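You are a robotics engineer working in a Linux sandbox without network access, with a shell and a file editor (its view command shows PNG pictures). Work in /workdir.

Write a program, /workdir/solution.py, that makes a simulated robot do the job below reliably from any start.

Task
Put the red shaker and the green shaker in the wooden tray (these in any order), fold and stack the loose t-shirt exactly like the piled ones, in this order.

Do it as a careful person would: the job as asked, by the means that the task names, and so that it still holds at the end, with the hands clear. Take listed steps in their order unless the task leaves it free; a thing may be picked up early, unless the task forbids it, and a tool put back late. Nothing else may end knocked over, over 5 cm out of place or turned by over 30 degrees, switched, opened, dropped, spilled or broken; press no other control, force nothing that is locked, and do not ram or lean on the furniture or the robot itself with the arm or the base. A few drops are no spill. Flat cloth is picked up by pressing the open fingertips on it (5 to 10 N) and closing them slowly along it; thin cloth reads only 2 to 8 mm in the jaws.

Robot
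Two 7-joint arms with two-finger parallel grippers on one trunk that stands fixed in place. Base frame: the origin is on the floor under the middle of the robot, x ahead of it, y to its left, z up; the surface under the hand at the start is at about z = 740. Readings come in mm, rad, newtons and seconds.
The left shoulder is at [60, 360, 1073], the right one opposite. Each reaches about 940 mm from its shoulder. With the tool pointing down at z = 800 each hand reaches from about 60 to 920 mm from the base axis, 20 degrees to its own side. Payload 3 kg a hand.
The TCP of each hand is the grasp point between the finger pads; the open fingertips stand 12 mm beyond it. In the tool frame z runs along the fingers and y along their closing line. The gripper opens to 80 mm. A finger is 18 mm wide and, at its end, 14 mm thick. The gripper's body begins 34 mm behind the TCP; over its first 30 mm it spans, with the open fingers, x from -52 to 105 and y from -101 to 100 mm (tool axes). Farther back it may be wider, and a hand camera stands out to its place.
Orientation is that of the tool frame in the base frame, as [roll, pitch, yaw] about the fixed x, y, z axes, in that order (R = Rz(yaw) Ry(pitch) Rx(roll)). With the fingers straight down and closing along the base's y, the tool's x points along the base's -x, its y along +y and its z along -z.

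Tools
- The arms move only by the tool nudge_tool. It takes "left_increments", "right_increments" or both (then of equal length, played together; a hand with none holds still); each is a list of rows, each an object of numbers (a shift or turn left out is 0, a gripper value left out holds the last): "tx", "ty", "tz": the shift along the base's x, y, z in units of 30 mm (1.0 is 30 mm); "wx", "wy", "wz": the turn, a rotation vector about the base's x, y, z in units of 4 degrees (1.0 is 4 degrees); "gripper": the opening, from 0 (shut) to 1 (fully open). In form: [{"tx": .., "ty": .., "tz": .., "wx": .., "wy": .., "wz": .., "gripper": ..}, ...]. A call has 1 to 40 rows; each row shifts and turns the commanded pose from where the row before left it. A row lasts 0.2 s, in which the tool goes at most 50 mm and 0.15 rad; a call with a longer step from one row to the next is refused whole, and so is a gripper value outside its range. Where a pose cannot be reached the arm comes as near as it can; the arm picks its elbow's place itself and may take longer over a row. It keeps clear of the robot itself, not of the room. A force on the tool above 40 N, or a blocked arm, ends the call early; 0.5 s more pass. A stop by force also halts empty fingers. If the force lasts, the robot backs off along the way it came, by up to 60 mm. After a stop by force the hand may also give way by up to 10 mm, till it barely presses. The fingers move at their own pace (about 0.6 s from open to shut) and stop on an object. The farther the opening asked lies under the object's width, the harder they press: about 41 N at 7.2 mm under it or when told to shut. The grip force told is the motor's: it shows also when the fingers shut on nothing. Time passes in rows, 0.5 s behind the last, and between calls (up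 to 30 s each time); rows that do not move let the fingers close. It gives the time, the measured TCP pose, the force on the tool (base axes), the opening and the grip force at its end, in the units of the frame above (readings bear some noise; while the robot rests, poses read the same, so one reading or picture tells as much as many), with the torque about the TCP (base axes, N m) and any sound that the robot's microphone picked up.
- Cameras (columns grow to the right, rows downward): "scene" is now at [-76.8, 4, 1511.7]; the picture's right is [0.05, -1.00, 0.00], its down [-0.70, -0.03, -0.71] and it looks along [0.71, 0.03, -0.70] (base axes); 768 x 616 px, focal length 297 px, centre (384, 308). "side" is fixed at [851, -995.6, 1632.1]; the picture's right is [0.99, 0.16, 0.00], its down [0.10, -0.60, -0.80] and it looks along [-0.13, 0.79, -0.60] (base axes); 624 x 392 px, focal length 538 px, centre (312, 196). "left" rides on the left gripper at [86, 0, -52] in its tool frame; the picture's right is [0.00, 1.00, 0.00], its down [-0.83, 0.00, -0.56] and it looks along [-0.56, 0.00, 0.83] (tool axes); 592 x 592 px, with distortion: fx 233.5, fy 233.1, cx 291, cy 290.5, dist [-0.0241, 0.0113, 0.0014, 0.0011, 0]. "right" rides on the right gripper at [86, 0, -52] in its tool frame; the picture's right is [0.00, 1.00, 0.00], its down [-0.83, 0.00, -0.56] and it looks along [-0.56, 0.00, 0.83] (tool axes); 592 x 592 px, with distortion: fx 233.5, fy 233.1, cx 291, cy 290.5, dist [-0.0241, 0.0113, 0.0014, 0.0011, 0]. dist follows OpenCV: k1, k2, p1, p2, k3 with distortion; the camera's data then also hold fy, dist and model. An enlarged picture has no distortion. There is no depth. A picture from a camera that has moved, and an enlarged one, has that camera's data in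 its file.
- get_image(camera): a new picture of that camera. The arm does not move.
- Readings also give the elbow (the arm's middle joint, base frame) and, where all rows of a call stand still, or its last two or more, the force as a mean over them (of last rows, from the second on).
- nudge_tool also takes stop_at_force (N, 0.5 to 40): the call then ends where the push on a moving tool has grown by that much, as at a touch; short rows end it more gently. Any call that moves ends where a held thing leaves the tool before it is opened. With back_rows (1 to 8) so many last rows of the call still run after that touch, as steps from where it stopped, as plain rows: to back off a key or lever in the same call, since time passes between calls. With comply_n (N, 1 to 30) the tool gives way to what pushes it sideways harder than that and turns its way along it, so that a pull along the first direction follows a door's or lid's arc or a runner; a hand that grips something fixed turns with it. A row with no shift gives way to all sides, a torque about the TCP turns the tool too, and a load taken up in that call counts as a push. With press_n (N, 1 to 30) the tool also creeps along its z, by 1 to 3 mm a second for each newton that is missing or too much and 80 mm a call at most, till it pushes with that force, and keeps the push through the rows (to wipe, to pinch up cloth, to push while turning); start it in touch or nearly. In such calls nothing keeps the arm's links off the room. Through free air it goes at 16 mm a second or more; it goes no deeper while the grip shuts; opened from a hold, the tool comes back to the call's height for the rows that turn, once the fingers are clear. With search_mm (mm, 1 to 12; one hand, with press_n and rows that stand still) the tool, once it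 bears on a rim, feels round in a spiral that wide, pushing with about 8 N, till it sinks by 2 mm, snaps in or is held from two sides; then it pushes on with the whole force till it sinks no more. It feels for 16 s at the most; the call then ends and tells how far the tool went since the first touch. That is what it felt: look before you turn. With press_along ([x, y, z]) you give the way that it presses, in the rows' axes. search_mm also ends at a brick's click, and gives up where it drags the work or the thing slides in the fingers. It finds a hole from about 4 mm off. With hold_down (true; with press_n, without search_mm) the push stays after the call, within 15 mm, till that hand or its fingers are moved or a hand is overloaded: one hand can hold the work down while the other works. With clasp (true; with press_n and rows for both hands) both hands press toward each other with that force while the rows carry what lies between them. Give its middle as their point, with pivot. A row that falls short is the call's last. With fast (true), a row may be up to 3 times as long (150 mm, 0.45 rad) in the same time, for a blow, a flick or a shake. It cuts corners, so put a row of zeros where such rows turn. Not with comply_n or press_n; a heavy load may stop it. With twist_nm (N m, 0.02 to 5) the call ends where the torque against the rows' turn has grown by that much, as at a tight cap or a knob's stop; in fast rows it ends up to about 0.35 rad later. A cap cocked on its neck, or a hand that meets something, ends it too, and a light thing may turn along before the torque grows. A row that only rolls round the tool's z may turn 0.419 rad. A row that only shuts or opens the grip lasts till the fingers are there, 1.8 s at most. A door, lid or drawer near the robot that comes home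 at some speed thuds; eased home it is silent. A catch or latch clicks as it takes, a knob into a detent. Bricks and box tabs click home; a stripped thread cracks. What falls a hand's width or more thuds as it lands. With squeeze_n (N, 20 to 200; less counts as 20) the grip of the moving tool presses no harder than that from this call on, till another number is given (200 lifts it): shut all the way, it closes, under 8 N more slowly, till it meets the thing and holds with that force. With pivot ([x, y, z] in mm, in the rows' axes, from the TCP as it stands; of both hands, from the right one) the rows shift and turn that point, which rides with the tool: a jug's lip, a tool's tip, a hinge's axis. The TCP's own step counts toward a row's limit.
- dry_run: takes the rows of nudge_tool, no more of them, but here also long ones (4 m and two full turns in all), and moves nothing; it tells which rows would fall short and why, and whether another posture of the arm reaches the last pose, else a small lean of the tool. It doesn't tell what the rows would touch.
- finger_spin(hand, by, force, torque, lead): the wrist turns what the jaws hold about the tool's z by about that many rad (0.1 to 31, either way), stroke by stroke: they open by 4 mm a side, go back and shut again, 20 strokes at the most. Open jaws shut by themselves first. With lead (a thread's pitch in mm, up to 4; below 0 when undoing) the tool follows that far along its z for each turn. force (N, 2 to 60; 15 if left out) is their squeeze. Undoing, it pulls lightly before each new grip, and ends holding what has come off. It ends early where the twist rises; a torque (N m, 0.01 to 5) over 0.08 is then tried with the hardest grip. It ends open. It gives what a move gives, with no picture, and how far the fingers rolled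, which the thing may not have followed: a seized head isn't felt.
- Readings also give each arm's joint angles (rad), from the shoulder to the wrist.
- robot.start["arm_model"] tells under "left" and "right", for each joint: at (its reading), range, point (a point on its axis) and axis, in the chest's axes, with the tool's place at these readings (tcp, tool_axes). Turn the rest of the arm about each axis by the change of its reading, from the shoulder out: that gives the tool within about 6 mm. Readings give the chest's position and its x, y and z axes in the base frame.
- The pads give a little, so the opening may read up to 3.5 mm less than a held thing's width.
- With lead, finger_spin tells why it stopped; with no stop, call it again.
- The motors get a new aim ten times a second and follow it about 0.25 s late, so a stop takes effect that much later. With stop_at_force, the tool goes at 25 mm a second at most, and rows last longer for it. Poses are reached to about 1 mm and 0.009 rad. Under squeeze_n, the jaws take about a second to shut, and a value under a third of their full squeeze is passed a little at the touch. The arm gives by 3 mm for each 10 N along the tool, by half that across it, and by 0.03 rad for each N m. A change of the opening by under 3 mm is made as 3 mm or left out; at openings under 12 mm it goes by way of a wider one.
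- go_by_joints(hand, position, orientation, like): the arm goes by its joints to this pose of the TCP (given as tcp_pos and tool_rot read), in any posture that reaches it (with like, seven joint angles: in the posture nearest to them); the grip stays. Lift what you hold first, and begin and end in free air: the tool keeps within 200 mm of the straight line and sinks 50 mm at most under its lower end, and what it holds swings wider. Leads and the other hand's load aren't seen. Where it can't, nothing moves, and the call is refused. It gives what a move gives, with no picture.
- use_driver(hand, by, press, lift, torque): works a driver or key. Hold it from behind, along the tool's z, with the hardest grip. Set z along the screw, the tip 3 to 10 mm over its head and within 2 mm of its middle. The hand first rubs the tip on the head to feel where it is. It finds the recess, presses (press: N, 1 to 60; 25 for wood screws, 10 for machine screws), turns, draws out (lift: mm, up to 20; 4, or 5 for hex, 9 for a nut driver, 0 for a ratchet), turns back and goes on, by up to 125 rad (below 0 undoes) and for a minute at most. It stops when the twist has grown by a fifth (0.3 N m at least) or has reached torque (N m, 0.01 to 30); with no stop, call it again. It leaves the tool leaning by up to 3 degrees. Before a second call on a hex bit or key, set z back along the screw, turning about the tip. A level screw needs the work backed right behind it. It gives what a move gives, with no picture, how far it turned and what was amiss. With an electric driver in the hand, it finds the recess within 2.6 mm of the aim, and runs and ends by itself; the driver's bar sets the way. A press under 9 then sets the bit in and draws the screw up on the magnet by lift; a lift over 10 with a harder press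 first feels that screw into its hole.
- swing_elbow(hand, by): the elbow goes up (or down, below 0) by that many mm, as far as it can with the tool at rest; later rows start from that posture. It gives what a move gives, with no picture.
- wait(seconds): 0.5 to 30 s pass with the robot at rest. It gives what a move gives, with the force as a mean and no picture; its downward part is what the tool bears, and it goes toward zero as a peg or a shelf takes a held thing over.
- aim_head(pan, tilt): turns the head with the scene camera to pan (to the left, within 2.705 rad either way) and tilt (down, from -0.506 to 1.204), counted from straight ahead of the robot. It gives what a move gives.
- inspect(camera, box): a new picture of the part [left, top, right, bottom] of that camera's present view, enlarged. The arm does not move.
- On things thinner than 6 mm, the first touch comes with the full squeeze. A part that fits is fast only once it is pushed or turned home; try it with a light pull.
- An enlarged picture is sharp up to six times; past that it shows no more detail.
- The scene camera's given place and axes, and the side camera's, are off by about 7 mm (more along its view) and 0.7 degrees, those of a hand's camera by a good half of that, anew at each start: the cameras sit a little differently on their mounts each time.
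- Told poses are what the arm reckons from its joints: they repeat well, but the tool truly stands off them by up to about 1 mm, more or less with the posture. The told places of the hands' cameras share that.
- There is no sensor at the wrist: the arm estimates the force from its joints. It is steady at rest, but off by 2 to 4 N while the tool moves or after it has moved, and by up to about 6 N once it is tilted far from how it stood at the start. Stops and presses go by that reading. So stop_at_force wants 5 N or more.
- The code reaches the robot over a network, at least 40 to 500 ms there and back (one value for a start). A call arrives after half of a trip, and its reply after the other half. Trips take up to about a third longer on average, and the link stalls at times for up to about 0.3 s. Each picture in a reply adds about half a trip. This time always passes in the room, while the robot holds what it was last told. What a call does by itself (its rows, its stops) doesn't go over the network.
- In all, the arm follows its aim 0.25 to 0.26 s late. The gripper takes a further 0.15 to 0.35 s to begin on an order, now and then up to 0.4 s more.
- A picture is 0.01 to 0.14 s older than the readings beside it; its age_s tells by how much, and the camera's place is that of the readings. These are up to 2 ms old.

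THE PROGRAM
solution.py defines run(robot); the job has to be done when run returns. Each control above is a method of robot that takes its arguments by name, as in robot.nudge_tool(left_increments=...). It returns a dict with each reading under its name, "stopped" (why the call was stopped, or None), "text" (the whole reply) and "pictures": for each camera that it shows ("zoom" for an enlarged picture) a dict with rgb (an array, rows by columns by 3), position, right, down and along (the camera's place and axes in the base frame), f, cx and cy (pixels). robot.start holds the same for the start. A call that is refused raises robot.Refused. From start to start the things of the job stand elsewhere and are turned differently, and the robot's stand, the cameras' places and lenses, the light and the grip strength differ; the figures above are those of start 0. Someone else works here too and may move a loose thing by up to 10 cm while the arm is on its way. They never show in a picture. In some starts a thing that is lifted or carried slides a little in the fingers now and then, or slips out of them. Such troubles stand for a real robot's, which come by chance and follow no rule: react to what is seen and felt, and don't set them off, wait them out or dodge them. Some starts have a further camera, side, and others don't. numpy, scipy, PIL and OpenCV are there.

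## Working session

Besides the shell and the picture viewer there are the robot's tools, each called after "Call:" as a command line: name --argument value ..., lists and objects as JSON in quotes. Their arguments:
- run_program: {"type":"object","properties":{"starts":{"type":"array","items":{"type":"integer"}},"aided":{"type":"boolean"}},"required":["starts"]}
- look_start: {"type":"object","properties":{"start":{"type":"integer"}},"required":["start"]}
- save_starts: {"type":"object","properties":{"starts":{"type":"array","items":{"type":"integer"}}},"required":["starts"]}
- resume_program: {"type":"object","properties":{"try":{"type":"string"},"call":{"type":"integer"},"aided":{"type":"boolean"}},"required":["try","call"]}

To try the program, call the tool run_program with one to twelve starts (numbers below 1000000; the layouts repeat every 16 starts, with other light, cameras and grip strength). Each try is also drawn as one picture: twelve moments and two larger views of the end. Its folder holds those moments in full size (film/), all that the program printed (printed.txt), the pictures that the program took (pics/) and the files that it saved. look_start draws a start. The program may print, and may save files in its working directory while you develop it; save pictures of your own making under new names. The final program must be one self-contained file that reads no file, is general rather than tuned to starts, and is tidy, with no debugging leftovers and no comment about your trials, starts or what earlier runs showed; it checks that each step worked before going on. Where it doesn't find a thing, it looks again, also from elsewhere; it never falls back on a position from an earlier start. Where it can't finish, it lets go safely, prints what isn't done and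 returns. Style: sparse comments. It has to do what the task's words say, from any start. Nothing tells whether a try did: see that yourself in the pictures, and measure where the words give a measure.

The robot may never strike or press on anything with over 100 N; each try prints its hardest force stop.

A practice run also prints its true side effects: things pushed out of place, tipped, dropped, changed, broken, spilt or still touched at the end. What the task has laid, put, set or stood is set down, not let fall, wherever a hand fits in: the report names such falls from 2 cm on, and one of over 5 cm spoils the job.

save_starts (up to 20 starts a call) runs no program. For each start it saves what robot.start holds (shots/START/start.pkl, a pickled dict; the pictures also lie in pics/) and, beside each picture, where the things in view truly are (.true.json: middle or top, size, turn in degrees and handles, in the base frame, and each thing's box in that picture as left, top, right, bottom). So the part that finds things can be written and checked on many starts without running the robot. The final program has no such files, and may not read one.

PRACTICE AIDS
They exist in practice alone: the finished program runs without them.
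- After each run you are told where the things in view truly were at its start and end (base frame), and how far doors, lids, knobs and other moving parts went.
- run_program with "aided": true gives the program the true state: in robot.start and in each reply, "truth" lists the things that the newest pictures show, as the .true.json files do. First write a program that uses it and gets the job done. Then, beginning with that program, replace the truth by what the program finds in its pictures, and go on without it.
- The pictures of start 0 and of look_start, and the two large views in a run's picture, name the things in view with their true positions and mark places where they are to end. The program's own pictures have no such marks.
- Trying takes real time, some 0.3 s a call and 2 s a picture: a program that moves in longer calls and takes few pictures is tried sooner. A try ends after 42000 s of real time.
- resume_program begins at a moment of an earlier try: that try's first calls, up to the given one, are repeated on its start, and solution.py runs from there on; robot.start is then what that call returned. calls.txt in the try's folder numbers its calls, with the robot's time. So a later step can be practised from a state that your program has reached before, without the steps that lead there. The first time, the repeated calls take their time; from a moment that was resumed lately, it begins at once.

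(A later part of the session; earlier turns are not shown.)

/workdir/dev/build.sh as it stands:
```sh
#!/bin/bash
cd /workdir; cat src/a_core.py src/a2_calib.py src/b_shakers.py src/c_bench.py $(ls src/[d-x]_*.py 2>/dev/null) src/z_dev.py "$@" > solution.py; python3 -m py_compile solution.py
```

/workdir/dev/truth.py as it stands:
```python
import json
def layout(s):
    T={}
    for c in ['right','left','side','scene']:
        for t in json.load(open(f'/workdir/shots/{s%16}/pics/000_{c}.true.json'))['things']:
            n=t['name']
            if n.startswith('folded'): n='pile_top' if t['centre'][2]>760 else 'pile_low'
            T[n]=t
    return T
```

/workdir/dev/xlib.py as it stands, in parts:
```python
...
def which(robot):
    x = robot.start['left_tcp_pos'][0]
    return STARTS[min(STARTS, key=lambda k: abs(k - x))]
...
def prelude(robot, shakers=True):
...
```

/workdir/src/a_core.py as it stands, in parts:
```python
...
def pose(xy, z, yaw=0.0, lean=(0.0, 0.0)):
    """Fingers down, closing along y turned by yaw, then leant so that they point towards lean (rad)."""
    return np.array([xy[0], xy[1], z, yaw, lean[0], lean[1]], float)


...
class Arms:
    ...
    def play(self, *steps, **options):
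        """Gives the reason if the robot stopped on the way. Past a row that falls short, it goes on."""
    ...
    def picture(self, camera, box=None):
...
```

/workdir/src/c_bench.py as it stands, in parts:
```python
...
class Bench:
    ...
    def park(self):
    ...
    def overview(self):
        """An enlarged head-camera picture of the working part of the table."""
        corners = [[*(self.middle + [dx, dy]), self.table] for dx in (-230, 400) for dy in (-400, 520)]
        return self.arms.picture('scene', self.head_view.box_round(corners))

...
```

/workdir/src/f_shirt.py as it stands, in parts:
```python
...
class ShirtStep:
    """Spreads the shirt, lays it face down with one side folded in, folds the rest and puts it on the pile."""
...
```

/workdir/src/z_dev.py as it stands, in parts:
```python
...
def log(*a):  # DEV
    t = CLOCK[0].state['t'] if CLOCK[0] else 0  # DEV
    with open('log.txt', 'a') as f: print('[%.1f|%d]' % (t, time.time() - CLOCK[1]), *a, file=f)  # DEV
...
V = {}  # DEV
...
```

```bash
cd /workdir && cat src/c_bench.py src/d_shape.py
```

```text
# ---------------------------------------------------------------- the work place

TABLE_THICKNESS, SILL_ROOM = 25.0, 65.0


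class Bench:
    """The table and what is on it, as the robot has seen and felt it."""

    def __init__(self, robot):
        self.arms = Arms(robot)
        CLOCK[0] = self.arms  # DEV
        self.table = 740.0
        self.touch, self.postures = {}, {}
        self.middle = self.front = self.back = self.clear = None

    def parked(self, hand):
        return pose((330.0, 600.0 * SIDE[hand]), self.table + 380)

    def park(self):
        arms = self.arms
        if any(np.abs(arms.aim[h] - self.parked(h)).max() > 0.01 for h in HANDS):
            low = [h for h in HANDS if arms.aim[h][2] < self.table + 170]
            rise = [{h: shifted(arms.aim[h], z=self.table + 170 - arms.aim[h][2]) for h in low}] if low else []
            arms.play(*rise, {**{h: self.parked(h) for h in HANDS}, 'grip': dict.fromkeys(HANDS, FULL_OPENING)})
        for hand in HANDS:
            joints = np.array(arms.state[hand + '_joint angles'])
            if np.abs(joints - self.postures.setdefault(hand, joints)).max() > 0.9:
                log('posture', hand, joints, self.postures[hand])  # DEV
                arms.unwind(hand, self.parked(hand), self.postures[hand])

    def overview(self):
        """An enlarged head-camera picture of the working part of the table."""
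        corners = [[*(self.middle + [dx, dy]), self.table] for dx in (-230, 400) for dy in (-400, 520)]
        return self.arms.picture('scene', self.head_view.box_round(corners))

    def garments(self, picture):
        """The pile, which shows a print and is compact, and the loose shirt."""
        cloth = [b for b in picture.blobs(picture.colour('yellow'), self.table + 35, 100)
                 if 18000 < b.area < 250000 and b.share_around(picture.colour('grey')) > 0.4]
        printed = [b for b in cloth if b.solidity > 0.75 and b.share_inside(picture.colour('print')) > 0.03]
        pile = max(printed, key=lambda b: b.solidity, default=None)
        loose = max((b for b in cloth if b is not pile), key=lambda b: b.area, default=None)
        return pile, loose

    def survey(self):
        """Turns the head to the work, calibrates the cameras, maps the free table and feels its height."""
        arms = self.arms
        self.park()
        for pan in (None, 0.0, 0.5, -0.5):
            if pan is not None:
                arms.note(arms.robot.aim_head(pan=pan, tilt=0.8))
            pile, loose = self.garments(arms.picture('scene', [150, 150, 618, 470]))
            if pile and loose:
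                break
        else:
            raise Trouble('the pile and the loose t-shirt were not found')
        self.middle = (pile.centre + loose.centre) / 2
        arms.note(arms.robot.aim_head(pan=angle_of(self.middle + 100), tilt=0.8))
        self.head_view = arms.picture('scene')
        views = [('scene', self.overview())]
        for dx, dy, z, yaw, lean_x, lean_y in ((-90, 250, 250, 0, 0, 0), (-110, 230, 270, -0.7, -0.35, 0),
                                               (-30, 240, 210, -1.4, 0, 0.35), (30, 260, 260, -2.8, 0.3, 0)):
            arms.play({h: pose(self.middle + [dx, dy * SIDE[h]], self.table + z, yaw * SIDE[h],
                               (lean_x, lean_y * SIDE[h])) for h in HANDS}, {'rows': 1})
            views += [(h, arms.picture(h)) for h in HANDS]
        arms.mounts = calibrate(views, Grid(self.middle - [320, 620], self.middle + [480, 780], 2.0), self.table)
        for name, picture in views:
            picture.origin, picture.axes = picture.corrected(arms.mounts.get(name, np.zeros(6)))
        self.views = views
        self.find_edges(views[0][1])
        self.map_table(views[0][1])

    def find_edges(self, picture):
        """The table's near edge, and how far the hands may go towards the wall and its sill."""
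        grid = Grid(self.middle - [330, 100], self.middle + [620, 350], 2.0)
        x = grid.xy[:, 0, 0]
        floor = grid.sample(picture, picture.colour('brown'), self.table).mean(1) > 0.5
        foot = x[floor & (x < self.middle[0])].max(initial=x[0])
        self.front = foot + (foot - picture.origin[0]) * TABLE_THICKNESS / (picture.origin[2] - self.table)
        light = cv2.GaussianBlur(grid.sample(picture, picture.light, self.table), (0, 0), 1.5)
        step = np.median(np.gradient(light, axis=0), 1)
        step = np.abs(step - ndimage.median_filter(step, 21)) * (x > self.front + 480) * (x < self.front + 680)
        self.back = x[np.argmax(step > 0.6 * step.max())] - SILL_ROOM
        log('front', self.front, 'back', self.back)  # DEV

    def map_table(self, picture):
        """How far each place of the table lies from things and edges."""
        grid = self.grid = Grid(self.middle - [330, 520], self.middle + [520, 720], 3.0)
        grey = grid.sample(picture, picture.colour('grey'), self.table) > 0.5
        light = cv2.GaussianBlur(grid.sample(picture, picture.light, self.table), (0, 0), 1.2)
        smooth = np.hypot(*np.gradient(light)) < 0.045
        labels, _ = ndimage.label(ndimage.binary_opening(grey & smooth, iterations=4))
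        near = np.linalg.norm(grid.xy - self.middle, axis=-1) < 200
        bare = labels == np.bincount(labels[near & (labels > 0)]).argmax()
        specks, _ = ndimage.label(~bare)
        bare |= np.bincount(specks.ravel())[specks] < 80
        self.bare = bare
        self.clear = ndimage.distance_transform_edt(bare) * grid.cell
        cv2.imwrite('bare.png', bare[::-1, ::-1].astype(np.uint8) * 255)  # DEV

    def free_spot(self, hands, wanted):
        """A bare place near the wanted one that these hands reach."""
        xy = self.grid.xy
        beyond = np.max([np.linalg.norm(xy - self.arms.shoulder[h][:2], axis=-1) for h in hands], 0) - 750
        score = np.minimum(self.clear, 95) - 0.1 * np.linalg.norm(xy - wanted, axis=-1) - 2 * np.maximum(beyond, 0)
        return xy[np.unravel_index(score.argmax(), score.shape)]

    def feel_table(self, hand):
        """The told height at which this hand's open fingertips just touch the table."""
        arms = self.arms
        xy = self.free_spot([hand], self.middle + [-60, 100 * SIDE[hand]])
        level = self.table + FINGERTIP
        arms.play({hand: pose(xy, level + 150), OTHER[hand]: self.parked(OTHER[hand]), 'grip': {hand: 30}},
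                  {hand: pose(xy, level + 14)}, {'rows': 1})
        if arms.play({hand: pose(xy, level - 20), 'speed': 12}, stop_at_force=8):
            self.touch[hand] = arms.aim[hand][2]
        arms.play({hand: pose(xy, level + 150)})

    def leant(self, hand, p, most=0.4, slack=10.0):
        """The pose, leant away from the shoulder as far as the reach asks for."""
        outward = heading(self.arms.bearing(hand, p))
        for lean in np.arange(0, most + 0.01, 0.025):
            q = np.append(p[:4], p[4:] + lean * outward)
            if self.arms.slack(hand, q) >= slack:
                break
        return q


class ShakerStep:
    def __init__(self, bench):
        self.bench, self.arms = bench, bench.arms
        self.tray = None

    def look(self):
        """Where the shakers are, from the head or else from above with either hand."""
        bench, arms = self.bench, self.arms
        bench.park()
        eggs, tray = {}, None
        for camera, spot in (('scene', None), ('right', (60, -120)), ('left', (60, 200)), ('right', (120, -260))):
            if spot is None:
                picture = bench.overview()
                bench.map_table(picture)
            else:
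                above = bench.leant(camera, pose(bench.middle + spot, bench.table + 300))
                arms.play({camera: above, OTHER[camera]: bench.parked(OTHER[camera])})
                picture = arms.picture(camera)
            tray = tray or find_tray(picture, bench.table)
            for colour in ('red', 'green'):
                blob = find_egg(picture, colour, bench.table)
                if blob is not None and colour not in eggs:
                    eggs[colour] = blob.centre
            if tray and len(eggs) == 2:
                break
        self.tray = tray or self.tray
        if self.tray is None:
            raise Trouble('the tray was not found')
        return eggs

    def run(self):
        """Gives the shakers that are not in the tray at the end."""
        for attempt in range(11):
            eggs = self.look()
            inside = [c for c, xy in eggs.items() if self.tray.room(xy) > -8]
            outside = sorted(set(eggs) - set(inside), key=lambda c: np.linalg.norm(eggs[c] - self.tray.centre))
            log('eggs', eggs, 'tray', self.tray.centre, self.tray.angle, 'inside', inside)  # DEV
            if not outside or attempt == 10:
                return [c for c in ('red', 'green') if c not in inside]
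            self.move(outside[0], eggs[outside[0]], inside[0] if inside else None, eggs)

    def move(self, colour, xy, inside, eggs):
        bench, arms = self.bench, self.arms
        filler = min(HANDS, key=lambda h: np.linalg.norm(self.tray.centre - arms.shoulder[h][:2]))
        grasp = pose(xy, bench.table + EGG_RADIUS)
        direct = arms.slack(filler, grasp) > -25 or arms.slack(filler, grasp) > arms.slack(OTHER[filler], grasp)
        hand = filler if direct else OTHER[filler]
        other = eggs[inside] if inside else None
        releases = egg_releases(bench, filler, self.tray, other)
        if not releases:
            raise Trouble('the tray is out of reach')
        if not self.pick(hand, colour, xy, releases[0][3] if direct else 0.0):
            return
        if direct:
            for release in self.aim_at_tray(hand, releases[0], inside, other)[:6]:
                if not self.holding(hand) or self.set_down(hand, release):
                    return
        for _ in range(3):
            if self.holding(hand):
                spot = bench.free_spot(HANDS, (xy + self.tray.centre) / 2)
                yaw = arms.yaw_near(hand, spot, 0.0, 0.0)
                self.set_down(hand, pose(spot, bench.table + EGG_RADIUS + EGG_GRIP_ABOVE + 1, yaw))
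                xy = bench.middle - [100, 0]

    def holding(self, hand):
        return 30 < self.arms.opening(hand) < 58

    def pick(self, hand, colour, xy, yaw):
        bench, arms = self.bench, self.arms
        above = bench.leant(hand, pose(xy, bench.table + 150))
        arms.play({hand: above, OTHER[hand]: bench.parked(OTHER[hand]), 'grip': {hand: FULL_OPENING}})
        grasp = None
        for _ in range(5):
            blob = find_egg(arms.picture(hand), colour, bench.table, xy)
            if blob is None:
                return False
            seen, axis = fit_egg(blob)
            settled = grasp is not None and np.linalg.norm(seen - xy) < 8 and abs(wrap(axis - yaw, math.pi)) < 0.3
            xy, yaw = seen, arms.yaw_near(hand, seen, axis, yaw)
            grasp = bench.leant(hand, pose(xy, bench.table + EGG_RADIUS + EGG_GRIP_ABOVE, yaw))
            if xy[0] + rotation(grasp).apply(HAND_HULL)[:, 0].max() > bench.back:
                yaw = grasp[3] = arms.yaw_near(hand, seen, axis, 0.0)
            grasp[:3] = np.append(xy, blob.z) - EGG_GRIP_ABOVE * rotation(grasp).apply([0, 0, 1])
            grasp[2] = max(grasp[2], bench.table + 15 + 46 * abs(rotation(grasp).apply([0, 1, 0])[2]))
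            log('egg', colour, xy, axis, grasp)  # DEV
            if settled:
                break
            arms.play({hand: shifted(grasp, z=95)})
        arms.play({hand: shifted(grasp, z=45), 'grip': {hand: 64}}, {hand: grasp, 'speed': 70})
        if not arms.arrived(hand, grasp, 8):
            return False
        arms.play({'grip': {hand: 0}}, {'rows': 2}, squeeze_n=25)
        log('gripped', arms.opening(hand), arms.state[hand + '_finger_force'])  # DEV
        if not self.holding(hand):
            arms.play({'grip': {hand: 64}})
            return False
        arms.play({hand: shifted(grasp, z=30), 'speed': 80}, {hand: shifted(grasp, z=85), 'speed': 150})
        return self.holding(hand)

    def aim_at_tray(self, hand, release, inside, other):
        """Carries the shaker to the tray and looks again where there is room in it."""
        bench, arms = self.bench, self.arms
        outward = arms.bearing(hand, release)
        camera_up = abs(release[3] - outward) > 1.8
        view = pose(self.tray.centre - (135 if camera_up else 60) * heading(outward), bench.table + 135,
                    outward - camera_up * SIDE[hand] * 3.0, camera_up * 0.5 * heading(outward))
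        arms.play({hand: bench.leant(hand, view), 'speed': 200})
        if not self.holding(hand):
            return []
        picture = arms.picture(hand)
        tray = find_tray(picture, bench.table, self.tray.centre)
        if tray is None or np.abs(tray.half - self.tray.half).max() > 5:
            log('tray not seen well from the hand')  # DEV
            arms.play({hand: shifted(arms.aim[hand], (-120, 0), 30), 'speed': 200})
            tray = find_tray(arms.picture(hand), bench.table, self.tray.centre)
        if tray is not None and np.abs(tray.half - self.tray.half).max() < 5:
            self.tray = tray
        blob = inside and find_egg(picture, inside, bench.table + TRAY_WALL, self.tray.centre)
        log('tray', self.tray.centre, self.tray.angle, self.tray.half, 'other', blob.centre if blob else other)  # DEV
        return egg_releases(bench, hand, self.tray, blob.centre if blob else other)

    def set_down(self, hand, release):
        """Opens the fingers only where the shaker is down; gives whether it let go."""
        arms = self.arms
        over = shifted(release, z=self.bench.table + 95 - release[2])
        way = [{hand: over, 'speed': 200}, {hand: shifted(release, z=42), 'speed': 80}]
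        if not arms.feasible(*way, {hand: release}):
            return False
        if not arms.play(*way) and self.holding(hand):
            arms.play({hand: release}, stop_at_force=7)
        log('release', release, 'at', arms.aim[hand] - release, arms.force(hand), arms.opening(hand))  # DEV
        down = arms.arrived(hand, release, 9)
        if down:
            arms.play({'grip': {hand: arms.opening(hand) + 9}}, {'rows': 2}, squeeze_n=200)
        arms.play({hand: shifted(arms.aim[hand], z=45), 'speed': 70}, {hand: over})
        return down


# ---------------------------------------------------------------- the shirt's shape

# One half of the flat shirt: along its axis from the hem, and sideways.
HEM, ARMPIT, CUFF, SLEEVE, SHOULDER, NECK = (0, 155), (240, 157), (228, 191), (305, 254), (380, 142), (432, 53)
HALF_PATTERN = np.array([HEM, ARMPIT, CUFF, SLEEVE, SHOULDER, NECK, (420, 22)], float)
PATTERN = np.vstack([HALF_PATTERN, HALF_PATTERN[::-1] * [1, -1]])
PRINT_MIDDLE, COLLAR_RISE = (260.0, 0.0), 12.0
STEP = 5.0


def resampled(polygon, step=STEP):
    """Evenly spaced points round a polygon, and their outward normals."""
    closed = np.vstack([polygon, polygon[:1]])
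    along = np.append(0, np.cumsum(np.linalg.norm(np.diff(closed, axis=0), axis=1)))
    points = np.column_stack([np.interp(np.arange(0, along[-1], step), along, c) for c in closed.T])
    if cv2.contourArea(points.astype(np.float32), oriented=True) < 0:
        points = points[::-1]
    tangents = np.roll(points, -2, 0) - np.roll(points, 2, 0)
    return points, tangents[:, ::-1] * [1, -1] / np.maximum(np.linalg.norm(tangents, axis=1, keepdims=True), 1e-6)


class Silhouette:
    """What the shirt covers of the table."""

    def __init__(self, grid, mask, printed):
        self.grid, self.mask, self.printed = grid, mask, printed
        contour = max(cv2.findContours(mask.astype(np.uint8), cv2.RETR_EXTERNAL, cv2.CHAIN_APPROX_NONE)[0], key=len)
        outline = ndimage.gaussian_filter1d(grid.place(contour[:, 0, ::-1]), 1.2, axis=0, mode='wrap')
        self.points, self.normals = resampled(outline)
        self.points += self.normals * grid.cell / 2
        self.tree = spatial.cKDTree(np.hstack([self.points, 22 * self.normals]))
        self.area = mask.sum() * grid.cell ** 2
        self.centre = grid.xy[mask].mean(0)

    def tips(self):
        """The corners and lobes of the outline, each with the way that it points."""
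        span = 7
        chords = self.points - (np.roll(self.points, span, 0) + np.roll(self.points, -span, 0)) / 2
        bulge = np.sum(chords * self.normals, 1)
        peaks = (bulge > 8) & (bulge == ndimage.maximum_filter1d(bulge, 11, mode='wrap'))
        return [(self.points[k], unit(chords[k])) for k in np.flatnonzero(peaks)]


def folded_pattern(near, far=-math.inf, start=0.0):
    """The pattern's outline once what lies beyond these lines is folded in."""
    points = resampled(PATTERN, 1.0)[0]
    points = points[(points[:, 1] < near) & (points[:, 1] > far)]
    return np.maximum(points, [start, -math.inf])


def shoulder_line(sideways):
    return np.interp(abs(sideways), [NECK[1], SHOULDER[1]], [NECK[0], SHOULDER[0]])


class Fit:
    """A flat outline, laid where its edges run along the silhouette's."""

    def __init__(self, shape, origin, angle, outline=PATTERN):
        self.shape, self.origin, self.angle = shape, np.array(origin, float), angle
        self.points, self.normals = resampled(outline)
        for tolerance in (16, 14, 12, 10, 8, 7, 6):
            points, normals, gaps, weights = self.agreement(tolerance)
            middle = weights @ points / max(weights.sum(), 1e-9)
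            arms = (points - middle) / 150
            slopes = np.column_stack([normals, arms[:, 0] * normals[:, 1] - arms[:, 1] * normals[:, 0]])
            move = np.linalg.solve(slopes.T * weights @ slopes + 0.5 * np.eye(3), slopes.T @ (weights * gaps))
            self.origin = placed(self.origin - middle, middle + move[:2], move[2] / 150)
            self.angle += move[2] / 150
        self.matched = self.agreement(12)[3]
        outline = outline.astype(np.float32)
        self.beyond = np.array([-cv2.pointPolygonTest(outline, (float(a), float(b)), True)
                                for a, b in self.local(shape.points)])
        self.score = STEP * (self.matched.sum() - np.clip((self.beyond - 12) / 50, 0, 1).sum())
        if len(shape.printed):
            self.score += 150 - 2.5 * min(np.linalg.norm(shape.printed.mean(0) - self.place(PRINT_MIDDLE)), 100)

    def place(self, local):
        return placed(local, self.origin, self.angle)

    def local(self, points):
        return relative(points, self.origin, self.angle)

    def agreement(self, tolerance):
        points, normals = self.place(self.points), placed(self.normals, np.zeros(2), self.angle)
        unlike, nearest = self.shape.tree.query(np.hstack([points, 22 * normals]))
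        gaps = np.sum((self.shape.points[nearest] - points) * normals, 1)
        return points, normals, gaps, np.exp(-0.5 * (unlike / (tolerance + 2)) ** 4)

    def seen(self, local, radius):
        """The share of the outline round this point that shows in the silhouette."""
        return self.matched[np.linalg.norm(self.points - local, axis=1) < radius].mean()

    def edge(self, axis, sign, low, high):
        """Where the silhouette ends along (0) or across (1) the pattern, between two places on the other axis."""
        points, normals = self.local(self.shape.points), placed(self.shape.normals, np.zeros(2), -self.angle)
        chosen = (normals[:, axis] * sign > 0.5) & (points[:, 1 - axis] > low) & (points[:, 1 - axis] < high)
        return np.median(points[chosen, axis]) if chosen.any() else math.nan

    def site(self, local):
        """Where a point near the outline lies, going by the edges next to it."""
        _, normals, gaps, weights = self.agreement(16)
        weights = weights * (np.linalg.norm(self.points - local, axis=1) < 50)
        return self.place(local) + np.linalg.solve(normals.T * weights @ normals + 0.7 * np.eye(2),
                                                   normals.T @ (weights * gaps))


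def fit_pattern(shape, cell=12.0):
    """Lets pairs of like edges vote for where the pattern lies, and refines the best places."""
    points, normals = resampled(PATTERN)
    grid = Grid(shape.centre - 900, shape.centre + 900, cell)
    places = []
    for angle in np.radians(np.arange(0, 360, 6)):
        i, j = np.nonzero(shape.normals @ placed(normals, np.zeros(2), angle).T > 0.97)
        origins = shape.points[i] - placed(points[j], np.zeros(2), angle)
        votes = np.zeros(grid.shape)
        np.add.at(votes, tuple(np.clip(np.round(grid.index(origins)).astype(int), 0, grid.shape[0] - 1).T), 1)
        votes = ndimage.gaussian_filter(votes, 0.8)
        peaks = np.argwhere((votes == ndimage.maximum_filter(votes, 5)) & (votes > 0.6 * votes.max()))
        places += [(votes[tuple(k)], grid.place(k), angle) for k in peaks]
    places.sort(key=lambda p: -p[0])
    return max((Fit(shape, origin, angle) for _, origin, angle in places[:70]), key=lambda f: f.score)


class Pile:
    """The folded shirts as a box: its middle, the way that the collars point, half sizes and height."""

    def __init__(self, blobs, table):
        self.table = table
        prints = [np.argwhere(b.picture.colour('red') & (b.filled() > 0))[:, ::-1] for b in blobs]
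        if min(map(len, prints)) < 10:
            raise Trouble('the print of the piled shirts was not seen')

        def marks(height):
            return np.array([b.picture.on_level(p, table + height).mean(0) for b, p in zip(blobs, prints)])

        self.height = min(np.arange(10.0, 100.0), key=lambda height: marks(height).var(0).sum())
        middle, mark = blobs[-1].centre, marks(self.height).mean(0)
        v = optimize.least_squares(lambda v: np.concatenate([b.misfit(self.corners(v[:2], v[2], v[3:])) for b in blobs]),
                                   [*middle, angle_of(middle - mark), 100.0, 90.0], loss='soft_l1', f_scale=2).x
        self.centre, self.angle, self.half = v[:2], v[2], v[3:]
        self.mark = relative(mark, self.centre, self.angle)

    def corners(self, centre, angle, half):
        rim = np.sign(COMPASS + 1e-6) * (half - 14) + 14 * COMPASS
        rims = [np.column_stack([rim, np.full(len(rim), z)]) for z in (8, self.height - 6)]
        collar = [(half[0] + COLLAR_RISE, k * NECK[1], self.height - 6) for k in (-1, 1)]
        return placed(np.vstack([*rims, collar]), centre, angle, self.table)

    def outline(self):
        return self.corners(self.centre, self.angle, self.half)[:, :2]

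    def follow(self, blob):
        """Takes over the place of a patch that has the pile's outline, if it has been moved."""
        if blob is not None:
            v, misfit = blob.fit(lambda v: self.corners(v[:2], v[2], self.half), [*blob.centre, self.angle])
            if misfit < 4 and (np.linalg.norm(v[:2] - self.centre) > 5 or abs(v[2] - self.angle) > 0.04):
                self.centre, self.angle = v[:2], v[2]
```

```bash
cd /workdir && cat src/z_dev.py dev/xlib.py dev/e7.py dev/mock.py dev/lg.sh dev/ortho.py; cat src/b_shakers.py
```

```text
np.set_printoptions(precision=2, suppress=True, linewidth=200)  # DEV
LOG = []  # DEV
CLOCK = [None, time.time(), 0]  # DEV
def log(*a):  # DEV
    t = CLOCK[0].state['t'] if CLOCK[0] else 0  # DEV
    with open('log.txt', 'a') as f: print('[%.1f|%d]' % (t, time.time() - CLOCK[1]), *a, file=f)  # DEV
def keep(arms, data, camera):  # DEV
    CLOCK[2] += 1  # DEV
    name = 'p%02d' % CLOCK[2]  # DEV
    cv2.imwrite(name + '.jpg', data['rgb'][..., ::-1], [cv2.IMWRITE_JPEG_QUALITY, 90])  # DEV
    pickle.dump((data, {k: v for k, v in arms.state.items() if k not in ('pictures', 'text', 'arm_model')}, camera, arms.mounts.get(camera)), open(name + '.pkl', 'wb'))  # DEV
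    log(name, camera, truth_shirt(arms))  # DEV
def truth_shirt(arms):  # DEV
    for t in arms.state.get('truth') or []:  # DEV
        if t['name'] == 'yellow t-shirt': return {k: (np.array(v).astype(int).tolist() if k != 'lies_open' else v) for k, v in t.items() if k in ('own_corners', 'neck', 'lies_open', 'top_z')}  # DEV
V = {}  # DEV
def hs(arms, *hands):  # DEV
    return ' '.join('%s%s o%.1f f%.0f F%s' % (h[0], np.round(arms.state[h + '_tcp_pos']), arms.opening(h), arms.state[h + '_finger_force'], arms.force(h)) for h in hands)  # DEV
def snap(b, side=False):  # DEV
    a = b.arms  # DEV
    a.picture('scene', b.head_view.box_round([[*(b.middle + [dx, dy]), b.table + dz] for dx in (-230, 250) for dy in (-380, 400) for dz in (0, 330)]))  # DEV
    if side and 'side' in a.robot.start['pictures']: a.picture('side')  # DEV
def show(fit, name):  # DEV
    pickle.dump((name, fit.place(fit.points), fit.matched, fit.shape.points, fit.score), open('p%02d.fit' % CLOCK[2], 'wb'))  # DEV
    log('fit', name, 'score %.0f' % fit.score, 'origin', fit.origin, 'angle %.0f' % math.degrees(fit.angle), 'matched %.2f' % fit.matched.mean(), 'area %.0f' % (fit.shape.area / 1000))  # DEV
STARTS = {486.5: 0, 631.1: 1, 561.1: 2, 508.8: 3, 485.2: 4, 528.0: 5, 455.9: 6, 583.8: 7, 521.6: 8, 497.6: 9, 583.0: 10, 507.4: 11, 594.5: 12, 523.9: 13, 486.1: 14, 622.7: 15}
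def which(robot):
    x = robot.start['left_tcp_pos'][0]
    return STARTS[min(STARTS, key=lambda k: abs(k - x))]
def tshirt(arms):
    for t in arms.state.get('truth') or []:
        if t['name'] == 'yellow t-shirt':
            return dict(zip('ABCDN', np.array(t['own_corners'] + [t['neck']], float)))
def prelude(robot, shakers=True):
    b = Bench(robot)
    b.survey()
    for h in HANDS: b.feel_table(h)
    log(b.touch)
    step = ShakerStep(b)
    try: log('left over', step.run())
    except Exception as e: log('shakers failed', repr(e))
    return b, step.tray
def run(robot):
    s = which(robot)
    b = Bench(robot); a = b.arms; b.park()
    Z = 752 + 130; P = math.pi
    def attempt(name, l, r):
        up = dict(left=shifted(l, z=70), right=shifted(r, z=70))
        rows, _ = a.plan([up, dict(left=l, right=r)], 3)
        text = robot.dry_run(**{h + '_increments': v for h, v in rows.items()})['text']
        log(name, '|', text.replace('\n', ' ')[:330])
        return up
    if s == 0:
        for y in (-100, 50, 200, 350):
            for v in (0, 0.2, 0.35):
                attempt('Lfar y%d v%.2f' % (y, v), pose((635, y), Z, -P, (-v, 0)), pose((500, y), Z, 0, (v, 0)))
    if s == 1:
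        for y in (-100, 50, 200, 350):
            for v in (0.15, 0.3):
                attempt('Lfar y%d lean y %.2f' % (y, v), pose((635, y), Z, -P, (0, -v)), pose((500, y), Z, 0, (0.2, v)))
    if s == 9:
        for l, r in (((750, 0), (470, 80)), ((750, 450), (470, 350)), ((750, 200), (470, 200)), ((500, 0), (750, 60)), ((500, 100), (700, 150))):
            for v in (0, 0.3):
                attempt('side %s %s %.1f' % (l, r, v), b.leant('left', pose(l, Z, -P / 2, (0, -v))), b.leant('right', pose(r, Z, P / 2, (0, v))))
    if s in (12, 7, 2):
        y = {12: -60, 7: 80, 2: 200}[s]
        for v, w in ((0.2, 0), (0.2, 0.15)):
            l, r = pose((635, y), Z, -P, (-v * 0.5, -w)), pose((500, y), Z, 0, (v, w))
            up = attempt('real', l, r)
            log(a.play(up, dict(left=l, right=r)), hs(a, *HANDS), a.state['left_elbow'], a.state['right_elbow'], a.state['text'][-400:].replace('\n', ' | '))
            a.picture('scene'); a.picture('side')
            log(a.play(dict(left=shifted(l, (0, 150), 180), right=shifted(r, (0, 150), 180)), dict(left=shifted(l, (0, 250), 20), right=shifted(r, (0, 250), 20))), hs(a, *HANDS), a.state['text'][-400:].replace('\n', ' | '))
            a.picture('side')
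            b.park()
import sys,pickle,cv2,numpy as np,math,os
sys.path.insert(0,'/workdir'); sys.path.insert(0,'/workdir/dev')
import solution as S
from truth import layout
from scipy.spatial.transform import Rotation as R
os.makedirs('/workdir/tmp/mock',exist_ok=True); os.chdir('/workdir/tmp/mock')
OFF=[(0,0),(0,0),(0,100),(-50,-150),(-100,-300),(0,100),(0,100),(0,50),(0,100),(0,0),(0,-100),(0,150),(0,0),(-100,-200),(0,100),(-150,-150)]
class Robot:
    class Refused(Exception): pass
    def __init__(s,k):
        s.start=pickle.load(open('/workdir/shots/%d/start.pkl'%k,'rb')); s.st={a:b for a,b in s.start.items() if a!='pictures'}
        s.T=layout(k); s.off=np.array(OFF[k],float); s.arms=None; s.step=None; s.worst=[]; s.printed=None
        c=np.array(s.T['yellow t-shirt']['centre'][:2]); s.shirt=c+np.array([(86,-103),(0,-115),(-30,-70),(-80,-60),(-106,40),(-50,75),(-30,135),(50,100),(80,50)],float)
        s.lays=0
    def dry_run(s,**k): return {'text':'ok'}
    def nudge_tool(s,left_increments=None,right_increments=None,**opt):
        n=0; low={}
        for h,rows in (('left',left_increments),('right',right_increments)):
            if rows is None: continue
            n=len(rows); assert 0<n<=40
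            p=np.array(s.st[h+'_tcp_pos'],float); r=R.from_euler('xyz',s.st[h+'_tool_rot'])
            for row in rows:
                d=np.array([row.get(k,0) for k in ('tx','ty','tz')])*30; w=np.radians(np.array([row.get(k,0) for k in ('wx','wy','wz')])*4)
                assert np.isfinite(d).all() and np.linalg.norm(d)<=50 and np.linalg.norm(w)<=0.15,(d,w)
                p=p+d; r=R.from_rotvec(w)*r
                if 'gripper' in row:
                    was=s.st[h+'_opening']; s.st[h+'_opening']=row['gripper']*80 or 3.0
                    if was<10 and row['gripper']>0 and h=='right': s.event='open'
                s.st[h+'_tcp_pos']=p.tolist(); s.st[h+'_tool_rot']=r.as_euler('xyz').tolist()
                if s.arms:
                    q=s.arms.measured(h,0.); sl=s.arms.slack(h,q)
                    if sl<2 and sl<low.get(h,(9,))[0]: low[h]=(round(sl),q.round(2))
                    if s.step and s.step.cloth.hits(q): low[h+' hits']=(0,q.round(2))
        s.st['t']+=n*0.2+0.7
        if low: S.log('  !!',low); s.worst.append(low)
        return {**s.st,'stopped':None,'text':''}
    def render(s,d):
        p=S.Picture({**d,'rgb':np.zeros(d['shape'],np.uint8)}); im=np.full(d['shape'],(120,80,50),np.uint8)
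        def poly(pts,col,z=None):
            pts=np.asarray(pts,float)
            if z is not None: pts=np.column_stack([pts,np.full(len(pts),z)])
            cv2.fillPoly(im,[p.project(pts).round().astype(np.int32)],col)
        g=np.array([(x,y) for x,y in [(450,y) for y in range(-370,591,40)]+[(1100,y) for y in range(591,-371,-40)]],float)
        poly(g+s.off,(150,150,150),740)
        t=s.T['pile_top']; c=np.array(t['centre'][:2]); a=math.radians(t['yaw']+90)
        box=S.placed([(x*98,y*90,z) for x in(-1,1) for y in(-1,1) for z in (745,770)],c,a)
        cv2.fillPoly(im,[cv2.convexHull(p.project(box).round().astype(np.int32))],(230,190,70))
        poly(S.placed([(-75,-32),(-75,32),(-43,32),(-43,-32)],c,a),(220,60,50),774)
        st=s.step
        if st:
            cl=st.cloth; L,Rr=(cl.tip(h) for h in S.HANDS); hold=[cl.holds([h]) for h in S.HANDS]
            if hold==[True,False]: s.shirt=L+np.array([(30,0),(60,-250),(20,-380),(-60,-300),(-30,0)],float)
            if all(hold):
                z=s.arms.aim['left'][2]; poly([[*L,z],[*Rr,z],[*Rr,z-300],[*L,z-300]],(230,190,70))
                if s.lays!=2: m=0.7*L+0.3*Rr; poly([[m[0],m[1]+dy,z-dz] for dy,dz in((-16,60),(16,60),(16,124),(-16,124))],(220,60,50))
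                return im
        poly(s.shirt,(230,190,70),743)
        return im
    def pic(s,camera,box=None):
        if camera=='scene':
            d=dict(s.start['pictures']['scene']); d['shape']=(616,768,3)
            if box:
                k=min(768/(box[2]-box[0]),616/(box[3]-box[1])); d['f']*=k; d['cx']=(d['cx']-box[0])*k; d['cy']=(d['cy']-box[1])*k
        elif camera=='side': d=dict(s.start['pictures']['side']); d['shape']=(392,624,3)
        else:
            d=dict(s.start['pictures'][camera]); r=R.from_euler('xyz',s.st[camera+'_tool_rot']); d['shape']=(592,592,3)
            d.update(position=np.array(s.st[camera+'_tcp_pos'])+r.apply([86,0,-52]),right=r.apply([0,1,0]),down=r.apply([-0.829,0,-0.559]),along=r.apply([-0.559,0,0.829]))
        d['rgb']=s.render(d); s.st['t']+=0.3
        return {**s.st,'pictures':{camera if box is None else 'zoom':d}}
    def get_image(s,camera): return s.pic(camera)
    def inspect(s,camera,box): return s.pic(camera,box)
class FakeTray: pass
def go(k,variant=None):
    open('log.txt','w').close(); S.CLOCK[2]=0; S.V.clear(); S.V.update(variant or {})
    r=Robot(k); b=S.Bench(r); r.arms=b.arms
    b.middle=(np.array(r.T['pile_top']['centre'][:2])+r.T['yellow t-shirt']['centre'][:2])/2
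    b.head_view=b.arms.picture('scene'); b.front,b.back=450+r.off[0],985+r.off[0]; b.touch=dict.fromkeys(S.HANDS,752.2)
    tray=FakeTray(); tray.centre=np.array(r.T['shaker tray']['top'][:2]); tray.angle=math.radians(r.T['shaker tray']['yaw']); tray.half=np.array([75,55.])
    st=getattr(S,'DevStep',S.ShirtStep)(b,tray); r.step=st; cl=st.cloth
    old=cl.let_go
    def let_go(*a,**kw):
        L,Rr=(cl.tip(h) for h in S.HANDS); who=sys._getframe(1).f_code.co_name; old(*a,**kw); r.lays+=1
        if who=='spread':
            d=np.array([(488,-40),(500,380),(560,455),(600,420),(700,355),(745,320),(735,285),(762,180),(792,95),(692,75),(682,128)],float)
            F=S.placed(np.array([S.HEM,S.ARMPIT,S.CUFF,S.SLEEVE,S.SHOULDER,S.NECK,(420,22),(420,-22),(432,-53),(380,-142),(330,-230)],float)*[1,1]-S.HEM,Rr,math.radians(141))
            r.shirt=S.placed(np.array([S.HEM,S.ARMPIT,S.CUFF,S.SLEEVE,S.SHOULDER,S.NECK,(420,22),(420,-22),(432,-53),(380,-142),(310,-245)],float)*[1,-1]-[0,-155],Rr-[10,15],math.radians(90-53))
        elif who in('lay_from_side','lay_by_corners'): r.shirt=S.placed(S.folded_pattern(st.width/2),np.array([b.front+20+92,Rr[1]-16]),math.pi/2)
        elif who=='fold_over': r.shirt=S.placed(S.folded_pattern(st.near,st.far,st.start or 0.),st.origin,st.angle)
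    cl.let_go=let_go
    try: st.run(); res='ok'
    except S.Trouble as e: res=repr(e)
    L=open('log.txt').read()
    print(k,res,'t %.0f'%r.st['t'],[l.split('] ')[1] for l in L.split('\n') if 'touchdown' in l][:2],[l.split('pull')[1] for l in L.split('\n') if 'pull' in l],[l.split('aside')[1] for l in L.split('\n') if 'aside' in l],r.worst[:4])
    return L
if __name__=='__main__':
    ks=[int(a) for a in sys.argv[1:]]
    for k in ks: L=go(k)
    if len(ks)==1: print('\n'.join(l[:170] for l in L.split('\n') if ' None' not in l))
#!/bin/bash
# log from the end of the shaker step on
f=/workdir/runs/$1/log.txt
if grep -q 'left over\|shakers failed' $f; then sed -n '/left over\|shakers failed/,$p' $f; else cat $f; fi | sed "s/'own_corners': //; s/'top_z': /top /; s/'lies_open': /open /; s/'neck': /N/; s/, /,/g; s/  */ /g; s/stopped in row.*as was asked.*/TOUCH/" | grep -v 'side {\|side None\|TOUCH' | cut -c1-${2:-200}
import sys,pickle,cv2,numpy as np
sys.path.insert(0,'/workdir')
import solution as S
def load(f):
    d=pickle.load(open(f,'rb'))
    st=mount=None
    if isinstance(d,tuple):
        if len(d)==4: d,st,cam,mount=d
        else: d=d[0]
    p=S.Picture(d)
    if mount is not None: p.origin,p.axes=p.corrected(mount)
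    return p,st
def shirt(st):
    for t in (st or {}).get('truth') or []:
        if t['name']=='yellow t-shirt': return t
def ortho(f,lo,hi,cell=1.0,z=742,step=50,marks=True):
    p,st=load(f); g=S.Grid(lo,hi,cell)
    im=np.dstack([g.sample(p,p.rgb[...,k],z) for k in (2,1,0)]).clip(0,255).astype(np.uint8)[::-1,::-1].copy()
    px=lambda xy:(int(round(g.shape[1]-1-g.index(xy)[1])),int(round(g.shape[0]-1-g.index(xy)[0])))
    for x in range(int(np.ceil(lo[0]/step))*step,int(hi[0]),step):
        for y in range(int(np.ceil(lo[1]/step))*step,int(hi[1]),step): cv2.circle(im,px((x,y)),1,(0,0,255) if x%100==0 and y%100==0 else (255,255,255),-1)
        if x%100==0: cv2.putText(im,str(x),(0,px((x,0))[1]+4),0,0.4,(0,0,255),1)
    for y in range(int(np.ceil(lo[1]/100))*100,int(hi[1]),100): cv2.putText(im,str(y),(px((0,y))[0]-12,im.shape[0]-3),0,0.4,(0,0,255),1)
    t=shirt(st)
    if t and marks:
        for n,q in zip('ABCDN',t['own_corners']+[t['neck']]):
            cv2.circle(im,px(q),3,(255,0,0),-1); cv2.putText(im,n,tuple(np.add(px(q),4).tolist()),0,0.5,(255,0,0),2)
    return im,px
if __name__=='__main__':
    a=sys.argv
    lo=[float(a[3]),float(a[4])]; hi=[float(a[5]),float(a[6])]; cell=float(a[2]); cols=int(a[1])
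    ims=[]
    for f in a[7:]:
        im,_=ortho(f,lo,hi,cell); cv2.putText(im,'/'.join(f.split('/')[-2:]),(30,14),0,0.45,(0,0,255),1); ims.append(im)
    while len(ims)%cols: ims.append(ims[0]*0)
    cv2.imwrite('/workdir/tmp/m.png',np.vstack([np.hstack(ims[i:i+cols]) for i in range(0,len(ims),cols)]))

# ---------------------------------------------------------------- shakers

EGG_RADIUS, EGG_HALF_LENGTH, EGG_GRIP_ABOVE = 21.0, 27.5, 4.0
TRAY_HEIGHT, TRAY_WALL = 35.0, 5.0
BALL = np.array([[math.cos(a), math.sin(a) * math.cos(b), math.sin(a) * math.sin(b)]
                 for a in np.linspace(0, math.pi, 17) for b in np.linspace(0, 2 * math.pi, 24, endpoint=False)])


def find_egg(picture, colour, table, near=None):
    """The patch of that colour which has a shaker's size and does not lie on cloth."""
    best, best_cost = None, 1.0
    yellow = picture.colour('yellow')
    for blob in picture.blobs(picture.colour(colour), table + EGG_RADIUS):
        slant = -unit(np.append(blob.centre, blob.z) - picture.origin)[2]
        size = blob.area * slant / (math.pi * EGG_RADIUS * (EGG_RADIUS + EGG_HALF_LENGTH) / 2)
        if not (0.3 < size < 1.6 and blob.whole and slant > 0.4) or blob.share_around(yellow) > 0.5:
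            continue
        on_table = blob.share_around(picture.colour('grey') | picture.colour('brown') | yellow)
        cost = abs(math.log(size)) * 0.6 + 2 * (1 - blob.solidity) + (1 - on_table)
        if near is not None:
            cost += max(0.0, np.linalg.norm(blob.centre - near) - 130) / 200
        if cost < best_cost:
            best, best_cost = blob, cost
    return best


def fit_egg(blob):
    """The middle of a lying egg's thickest part and the direction of its long axis."""
    def model(v):
        points = BALL * [EGG_HALF_LENGTH, EGG_RADIUS, EGG_RADIUS] * v[3]
        points[:, 0] += v[4] * (np.abs(points[:, 0]) / EGG_HALF_LENGTH - 1)
        return placed(points, v[:2], v[2], blob.z)

    v, _ = min((blob.fit(model, [*blob.centre, a, 1.0, 0.0]) for a in (0.0, 1.05, 2.1)), key=lambda r: r[1])
    return v[:2] - 0.5 * np.clip(v[4], -4, 4) * heading(v[2]), v[2]


class Tray:
    def __init__(self, blob, table):
        corner = 14.0
        arcs = np.array([heading(a) for a in np.linspace(0.01, 2 * math.pi + 0.01, 32, endpoint=False)])

        def model(v):
            rings = [np.sign(arcs) * (v[3:5] - corner - inset) + corner * arcs for inset in (0.0, 4.0)]
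            points = [np.column_stack([r, np.full(len(r), z)]) for r, z in zip(rings, (TRAY_HEIGHT, 0.0))]
            return placed(np.vstack(points), v[:2], v[2], table)

        centre, sides, degrees = cv2.minAreaRect(blob.outline.astype(np.float32))
        v, self.misfit = blob.fit(model, [*centre, math.radians(degrees), sides[0] / 2, sides[1] / 2])
        self.centre, self.angle, self.half = v[:2], v[2], v[3:5]
        if self.half[0] < self.half[1]:
            self.angle, self.half = self.angle + math.pi / 2, self.half[::-1]

    def room(self, points):
        """How far points lie inside the walls."""
        return (self.half - TRAY_WALL - np.abs(relative(points, self.centre, self.angle))).min(-1)


def find_tray(picture, table, near=None):
    grey, brown = picture.colour('grey'), picture.colour('brown')
    mask = brown | picture.colour('red') | picture.colour('green')
    mask = cv2.morphologyEx(mask.astype(np.uint8), cv2.MORPH_CLOSE, np.ones((5, 5), np.uint8))
    trays = []
    for blob in picture.blobs(mask, table + TRAY_HEIGHT, least=100):
        if not (9000 < blob.area < 36000 and blob.solidity > 0.8 and blob.whole):
            continue
        if near is not None and np.linalg.norm(blob.centre - near) > 220:
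            continue
        if blob.share_inside(brown) > 0.45 and blob.share_around(grey) > 0.55:
            trays.append(Tray(blob, table))
    trays = [t for t in trays if t.misfit < 5 and t.half[1] > 35]
    return min(trays, key=lambda t: t.misfit, default=None)


def egg_releases(bench, hand, tray, other):
    """Poses for setting an egg down in the tray, those first that leave it and the fingers most room."""
    arms = bench.arms
    ring = np.array([heading(a) for a in np.linspace(0, 2 * math.pi, 16, endpoint=False)])
    fingers = [(u, s * v) for u in (-13, 0, 13) for v in (24, 41) for s in (-1, 1)]
    footprint = np.vstack([ring * [EGG_HALF_LENGTH, EGG_RADIUS], fingers])
    grid = np.stack(np.meshgrid(np.arange(-48, 49, 3.0), np.arange(-30, 31, 3.0)), -1).reshape(-1, 2)
    offsets = placed(grid, np.zeros(2), tray.angle)
    outward = arms.bearing(hand, tray.centre)
    farther = offsets @ heading(outward)
    options = []
    for way in outward + np.radians(np.arange(-90, 91, 7.5)):
        points = tray.centre + offsets[:, None] + placed(footprint, np.zeros(2), way)
        room = tray.room(points).min(1)
        if other is None:
            score = np.minimum(room, 5) + 0.12 * np.abs(grid[:, 0]) + 0.06 * farther
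        else:
            apart = np.linalg.norm(points - other, axis=-1).min(1) - EGG_RADIUS - 3
            score = np.minimum(np.minimum(room, 6), 0.5 * apart + 2) + 0.02 * (room + apart)
        for degrees, camera_up in ((0, False), (8, False), (15, False), (20, True), (25, True), (30, True), (35, True)):
            if degrees and abs(way - outward) > 1.1 or camera_up and SIDE[hand] * (outward - way) > 0.14:
                continue
            lean = math.radians(degrees)
            resting = TRAY_WALL + math.hypot(EGG_RADIUS * math.cos(lean), EGG_HALF_LENGTH * math.sin(lean))
            p = pose(tray.centre - EGG_GRIP_ABOVE * math.sin(lean) * heading(way), 0.0,
                     way - camera_up * SIDE[hand] * math.pi, lean * heading(way))
            hull = rotation(p).apply(HAND_HULL)
            p[2] = bench.table + max(resting + 2 + EGG_GRIP_ABOVE * math.cos(lean), TRAY_HEIGHT + 3 - hull[:, 2].min())
            possible = (arms.slack(hand, p) - farther > 4) & (p[0] + offsets[:, 0] + hull[:, 0].max() < bench.back)
            value = np.where(possible, score - 3 * lean - 0.5 * abs(way - outward), -np.inf)
            if value.max() > -12:
                options.append((value.max(), shifted(p, offsets[value.argmax()])))
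    return [p for _, p in sorted(options, key=lambda o: -o[0])]
```

```bash
cd /workdir && dev/build.sh && time python3 dev/mock.py 1 2 3 4 5 6 7 8 9 10 11 12 13 14 15 2>&1 | cut -c1-420
```

```text
/workdir/dev/mock.py:42: RuntimeWarning: invalid value encountered in cast
  cv2.fillPoly(im,[p.project(pts).round().astype(np.int32)],col)
1 ok t 169 ['touchdown 370 of 370', 'touchdown 404.581086674068 of 404.581086674068'] [' 4'] [' 0'] [{'left hits': (0, array([510.  , 466.17, 770.2 ,  -1.57,   0.  ,   0.  ]))}, {'right': (0, array([494.14, 375.33, 841.56,  -0.  ,   0.36,   0.1 ]))}]
2 ok t 171 ['touchdown 370 of 370', 'touchdown 383.9693137438079 of 403.9693137438079'] [' 44'] [' 0'] []
3 ok t 161 ['touchdown 370 of 370', 'touchdown 404.80675420375456 of 404.80675420375456'] [' 4'] [' 0'] [{'left hits': (0, array([460.  , 254.41, 770.2 ,  -1.57,  -0.  ,  -0.  ]))}, {'left hits': (0, array([436.  , 223.66, 761.2 ,  -1.57,  -0.  ,  -0.  ]))}, {'left hits': (0, array([436.  , 226.44, 761.2 ,  -1.57,   0.  ,   0.  ]))}, {'left hits': (0, array([436.  , 226.44, 761.2 ,  -1.57,  -0.  ,   0.  ]))}]
4 Trouble('the t-shirt could not be folded') t 373 ['touchdown 370 of 370', 'touchdown 405.3143048159545 of 405.3143048159545'] [] [] [{'left hits': (0, array([410.  ,  91.27, 770.2 ,  -1.57,   0.  ,   0.  ]))}, {'left hits': (0, array([386.  ,  46.38, 761.2 ,  -1.57,   0.  ,   0.  ]))}, {'left hits': (0, array([386.  ,  50.8 , 761.2 ,  -1.57,   0.  ,   0.  ]))}, {'left hits': (0, array([386.  ,  50.8 , 761.2 ,  -1.5
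5 ok t 171 ['touchdown 370 of 370', 'touchdown 384.4227642063591 of 404.4227642063591'] [' 54'] [' 0'] [{'left hits': (0, array([510.  , 538.54, 770.2 ,  -1.57,  -0.  ,   0.  ]))}]
6 ok t 170 ['touchdown 370 of 370', 'touchdown 384.5663238464624 of 404.5663238464624'] [' 44'] [' 0'] [{'left hits': (0, array([510.  , 503.2 , 770.2 ,  -1.57,   0.  ,  -0.  ]))}]
7 ok t 169 ['touchdown 370 of 370', 'touchdown 404.4745120331456 of 404.4745120331456'] [' 4'] [' 0'] [{'left hits': (0, array([510.  , 464.03, 770.2 ,  -1.57,   0.  ,   0.  ]))}, {'right': (0, array([494.07, 392.21, 841.61,  -0.  ,   0.41,   0.18]))}]
8 ok t 171 ['touchdown 370 of 370', 'touchdown 374.6825256853565 of 404.6825256853565'] [' 54'] [' 0'] [{'left hits': (0, array([510.  , 541.28, 770.2 ,  -1.57,  -0.  ,   0.  ]))}, {'right': (1, array([493.29, 391.58, 841.61,  -0.  ,   0.41,   0.18]))}]
9 ok t 167 ['touchdown 370 of 370', 'touchdown 404.78071632181457 of 404.78071632181457'] [' 4'] [' 0'] [{'left hits': (0, array([510.  , 437.58, 770.2 ,  -1.57,  -0.  ,  -0.  ]))}]
10 ok t 164 ['touchdown 370 of 370', 'touchdown 404.6893218176189 of 404.6893218176189'] [' 4'] [' 0'] [{'left hits': (0, array([510.  , 316.28, 770.2 ,  -1.57,  -0.  ,   0.  ]))}, {'left hits': (0, array([486.  , 288.17, 761.2 ,  -1.57,   0.  ,   0.  ]))}, {'left hits': (0, array([486.  , 291.1 , 761.2 ,  -1.57,  -0.  ,   0.  ]))}, {'left hits': (0, array([486.  , 291.1 , 761.2 ,  -1.57,   0.  ,  -0.  ]))}]
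11 ok t 172 ['touchdown 370 of 370', 'touchdown 354.70267111928024 of 404.70267111928024'] [' 94'] [' 0'] [{'left hits': (0, array([510.  , 551.01, 770.2 ,  -1.57,   0.  ,  -0.  ]))}]
12 ok t 165 ['touchdown 370 of 370', 'touchdown 404.4570569887619 of 404.4570569887619'] [' 4'] [' 0'] [{'left hits': (0, array([510.  , 414.99, 770.2 ,  -1.57,   0.  ,  -0.  ]))}]
13 ok t 161 ['touchdown 370 of 370', 'touchdown 404.9443642151428 of 404.9443642151428'] [' 4'] [' 10'] [{'left hits': (0, array([410.  , 217.62, 770.2 ,  -1.57,  -0.  ,  -0.  ]))}, {'left hits': (0, array([386.  , 187.72, 761.2 ,  -1.57,  -0.  ,  -0.  ]))}, {'left hits': (0, array([386.  , 190.66, 761.2 ,  -1.57,  -0.  ,  -0.  ]))}, {'left hits': (0, array([386.  , 190.66, 761.2 ,  -1.57,  -0.  ,  -0.  ]))}]
14 ok t 171 ['touchdown 370 of 370', 'touchdown 374.79603513859223 of 404.79603513859223'] [' 64'] [' 0'] [{'left hits': (0, array([510.  , 535.62, 770.2 ,  -1.57,  -0.  ,  -0.  ]))}, {'right': (-3, array([494.24, 387.44, 841.59,  -0.  ,   0.38,   0.14]))}]
15 ok t 162 ['touchdown 370 of 370', 'touchdown 405.17140563714304 of 405.17140563714304'] [' 4'] [' 0'] [{'left hits': (0, array([360.  , 264.21, 770.2 ,  -1.57,  -0.  ,  -0.  ]))}, {'left hits': (0, array([336.  , 233.38, 761.2 ,  -1.57,  -0.  ,  -0.  ]))}, {'left hits': (0, array([336.  , 236.98, 761.2 ,  -1.57,  -0.  ,   0.  ]))}, {'left hits': (0, array([336.  , 236.98, 761.2 ,  -1.57,   0.  ,  -0.  ]))}]
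real	2m27.408s
user	2m26.521s
sys	0m1.113s
```

```bash
cd /workdir && cat > dev/e8.py <<'EOF'
import traceback
VARIANTS = {0: {}, 3: {}, 4: {}, 5: dict(drag=60), 6: dict(opening=24), 15: dict(speed=120)}
def run(robot):
    b = None
    try:
        b, tray = prelude(robot)
        V.update(rounds=6); V.update(VARIANTS.get(which(robot), {}))
        log('variant', V)
        step = ShirtStep(b, tray)
        step.run()
        log('done')
    except Exception as e:
        log(traceback.format_exc()); print(repr(e))
    if b:
        b.park(); b.overview()
        h = 'right'
        try:
            b.arms.play({h: pose(step.cloth.pile.centre + [40, 0], b.table + 300)}, {'rows': 1}); b.arms.picture(h); b.park()
        except Exception as e: log(repr(e))
EOF
dev/build.sh dev/xlib.py dev/e8.py
```

```text
(no output)
```

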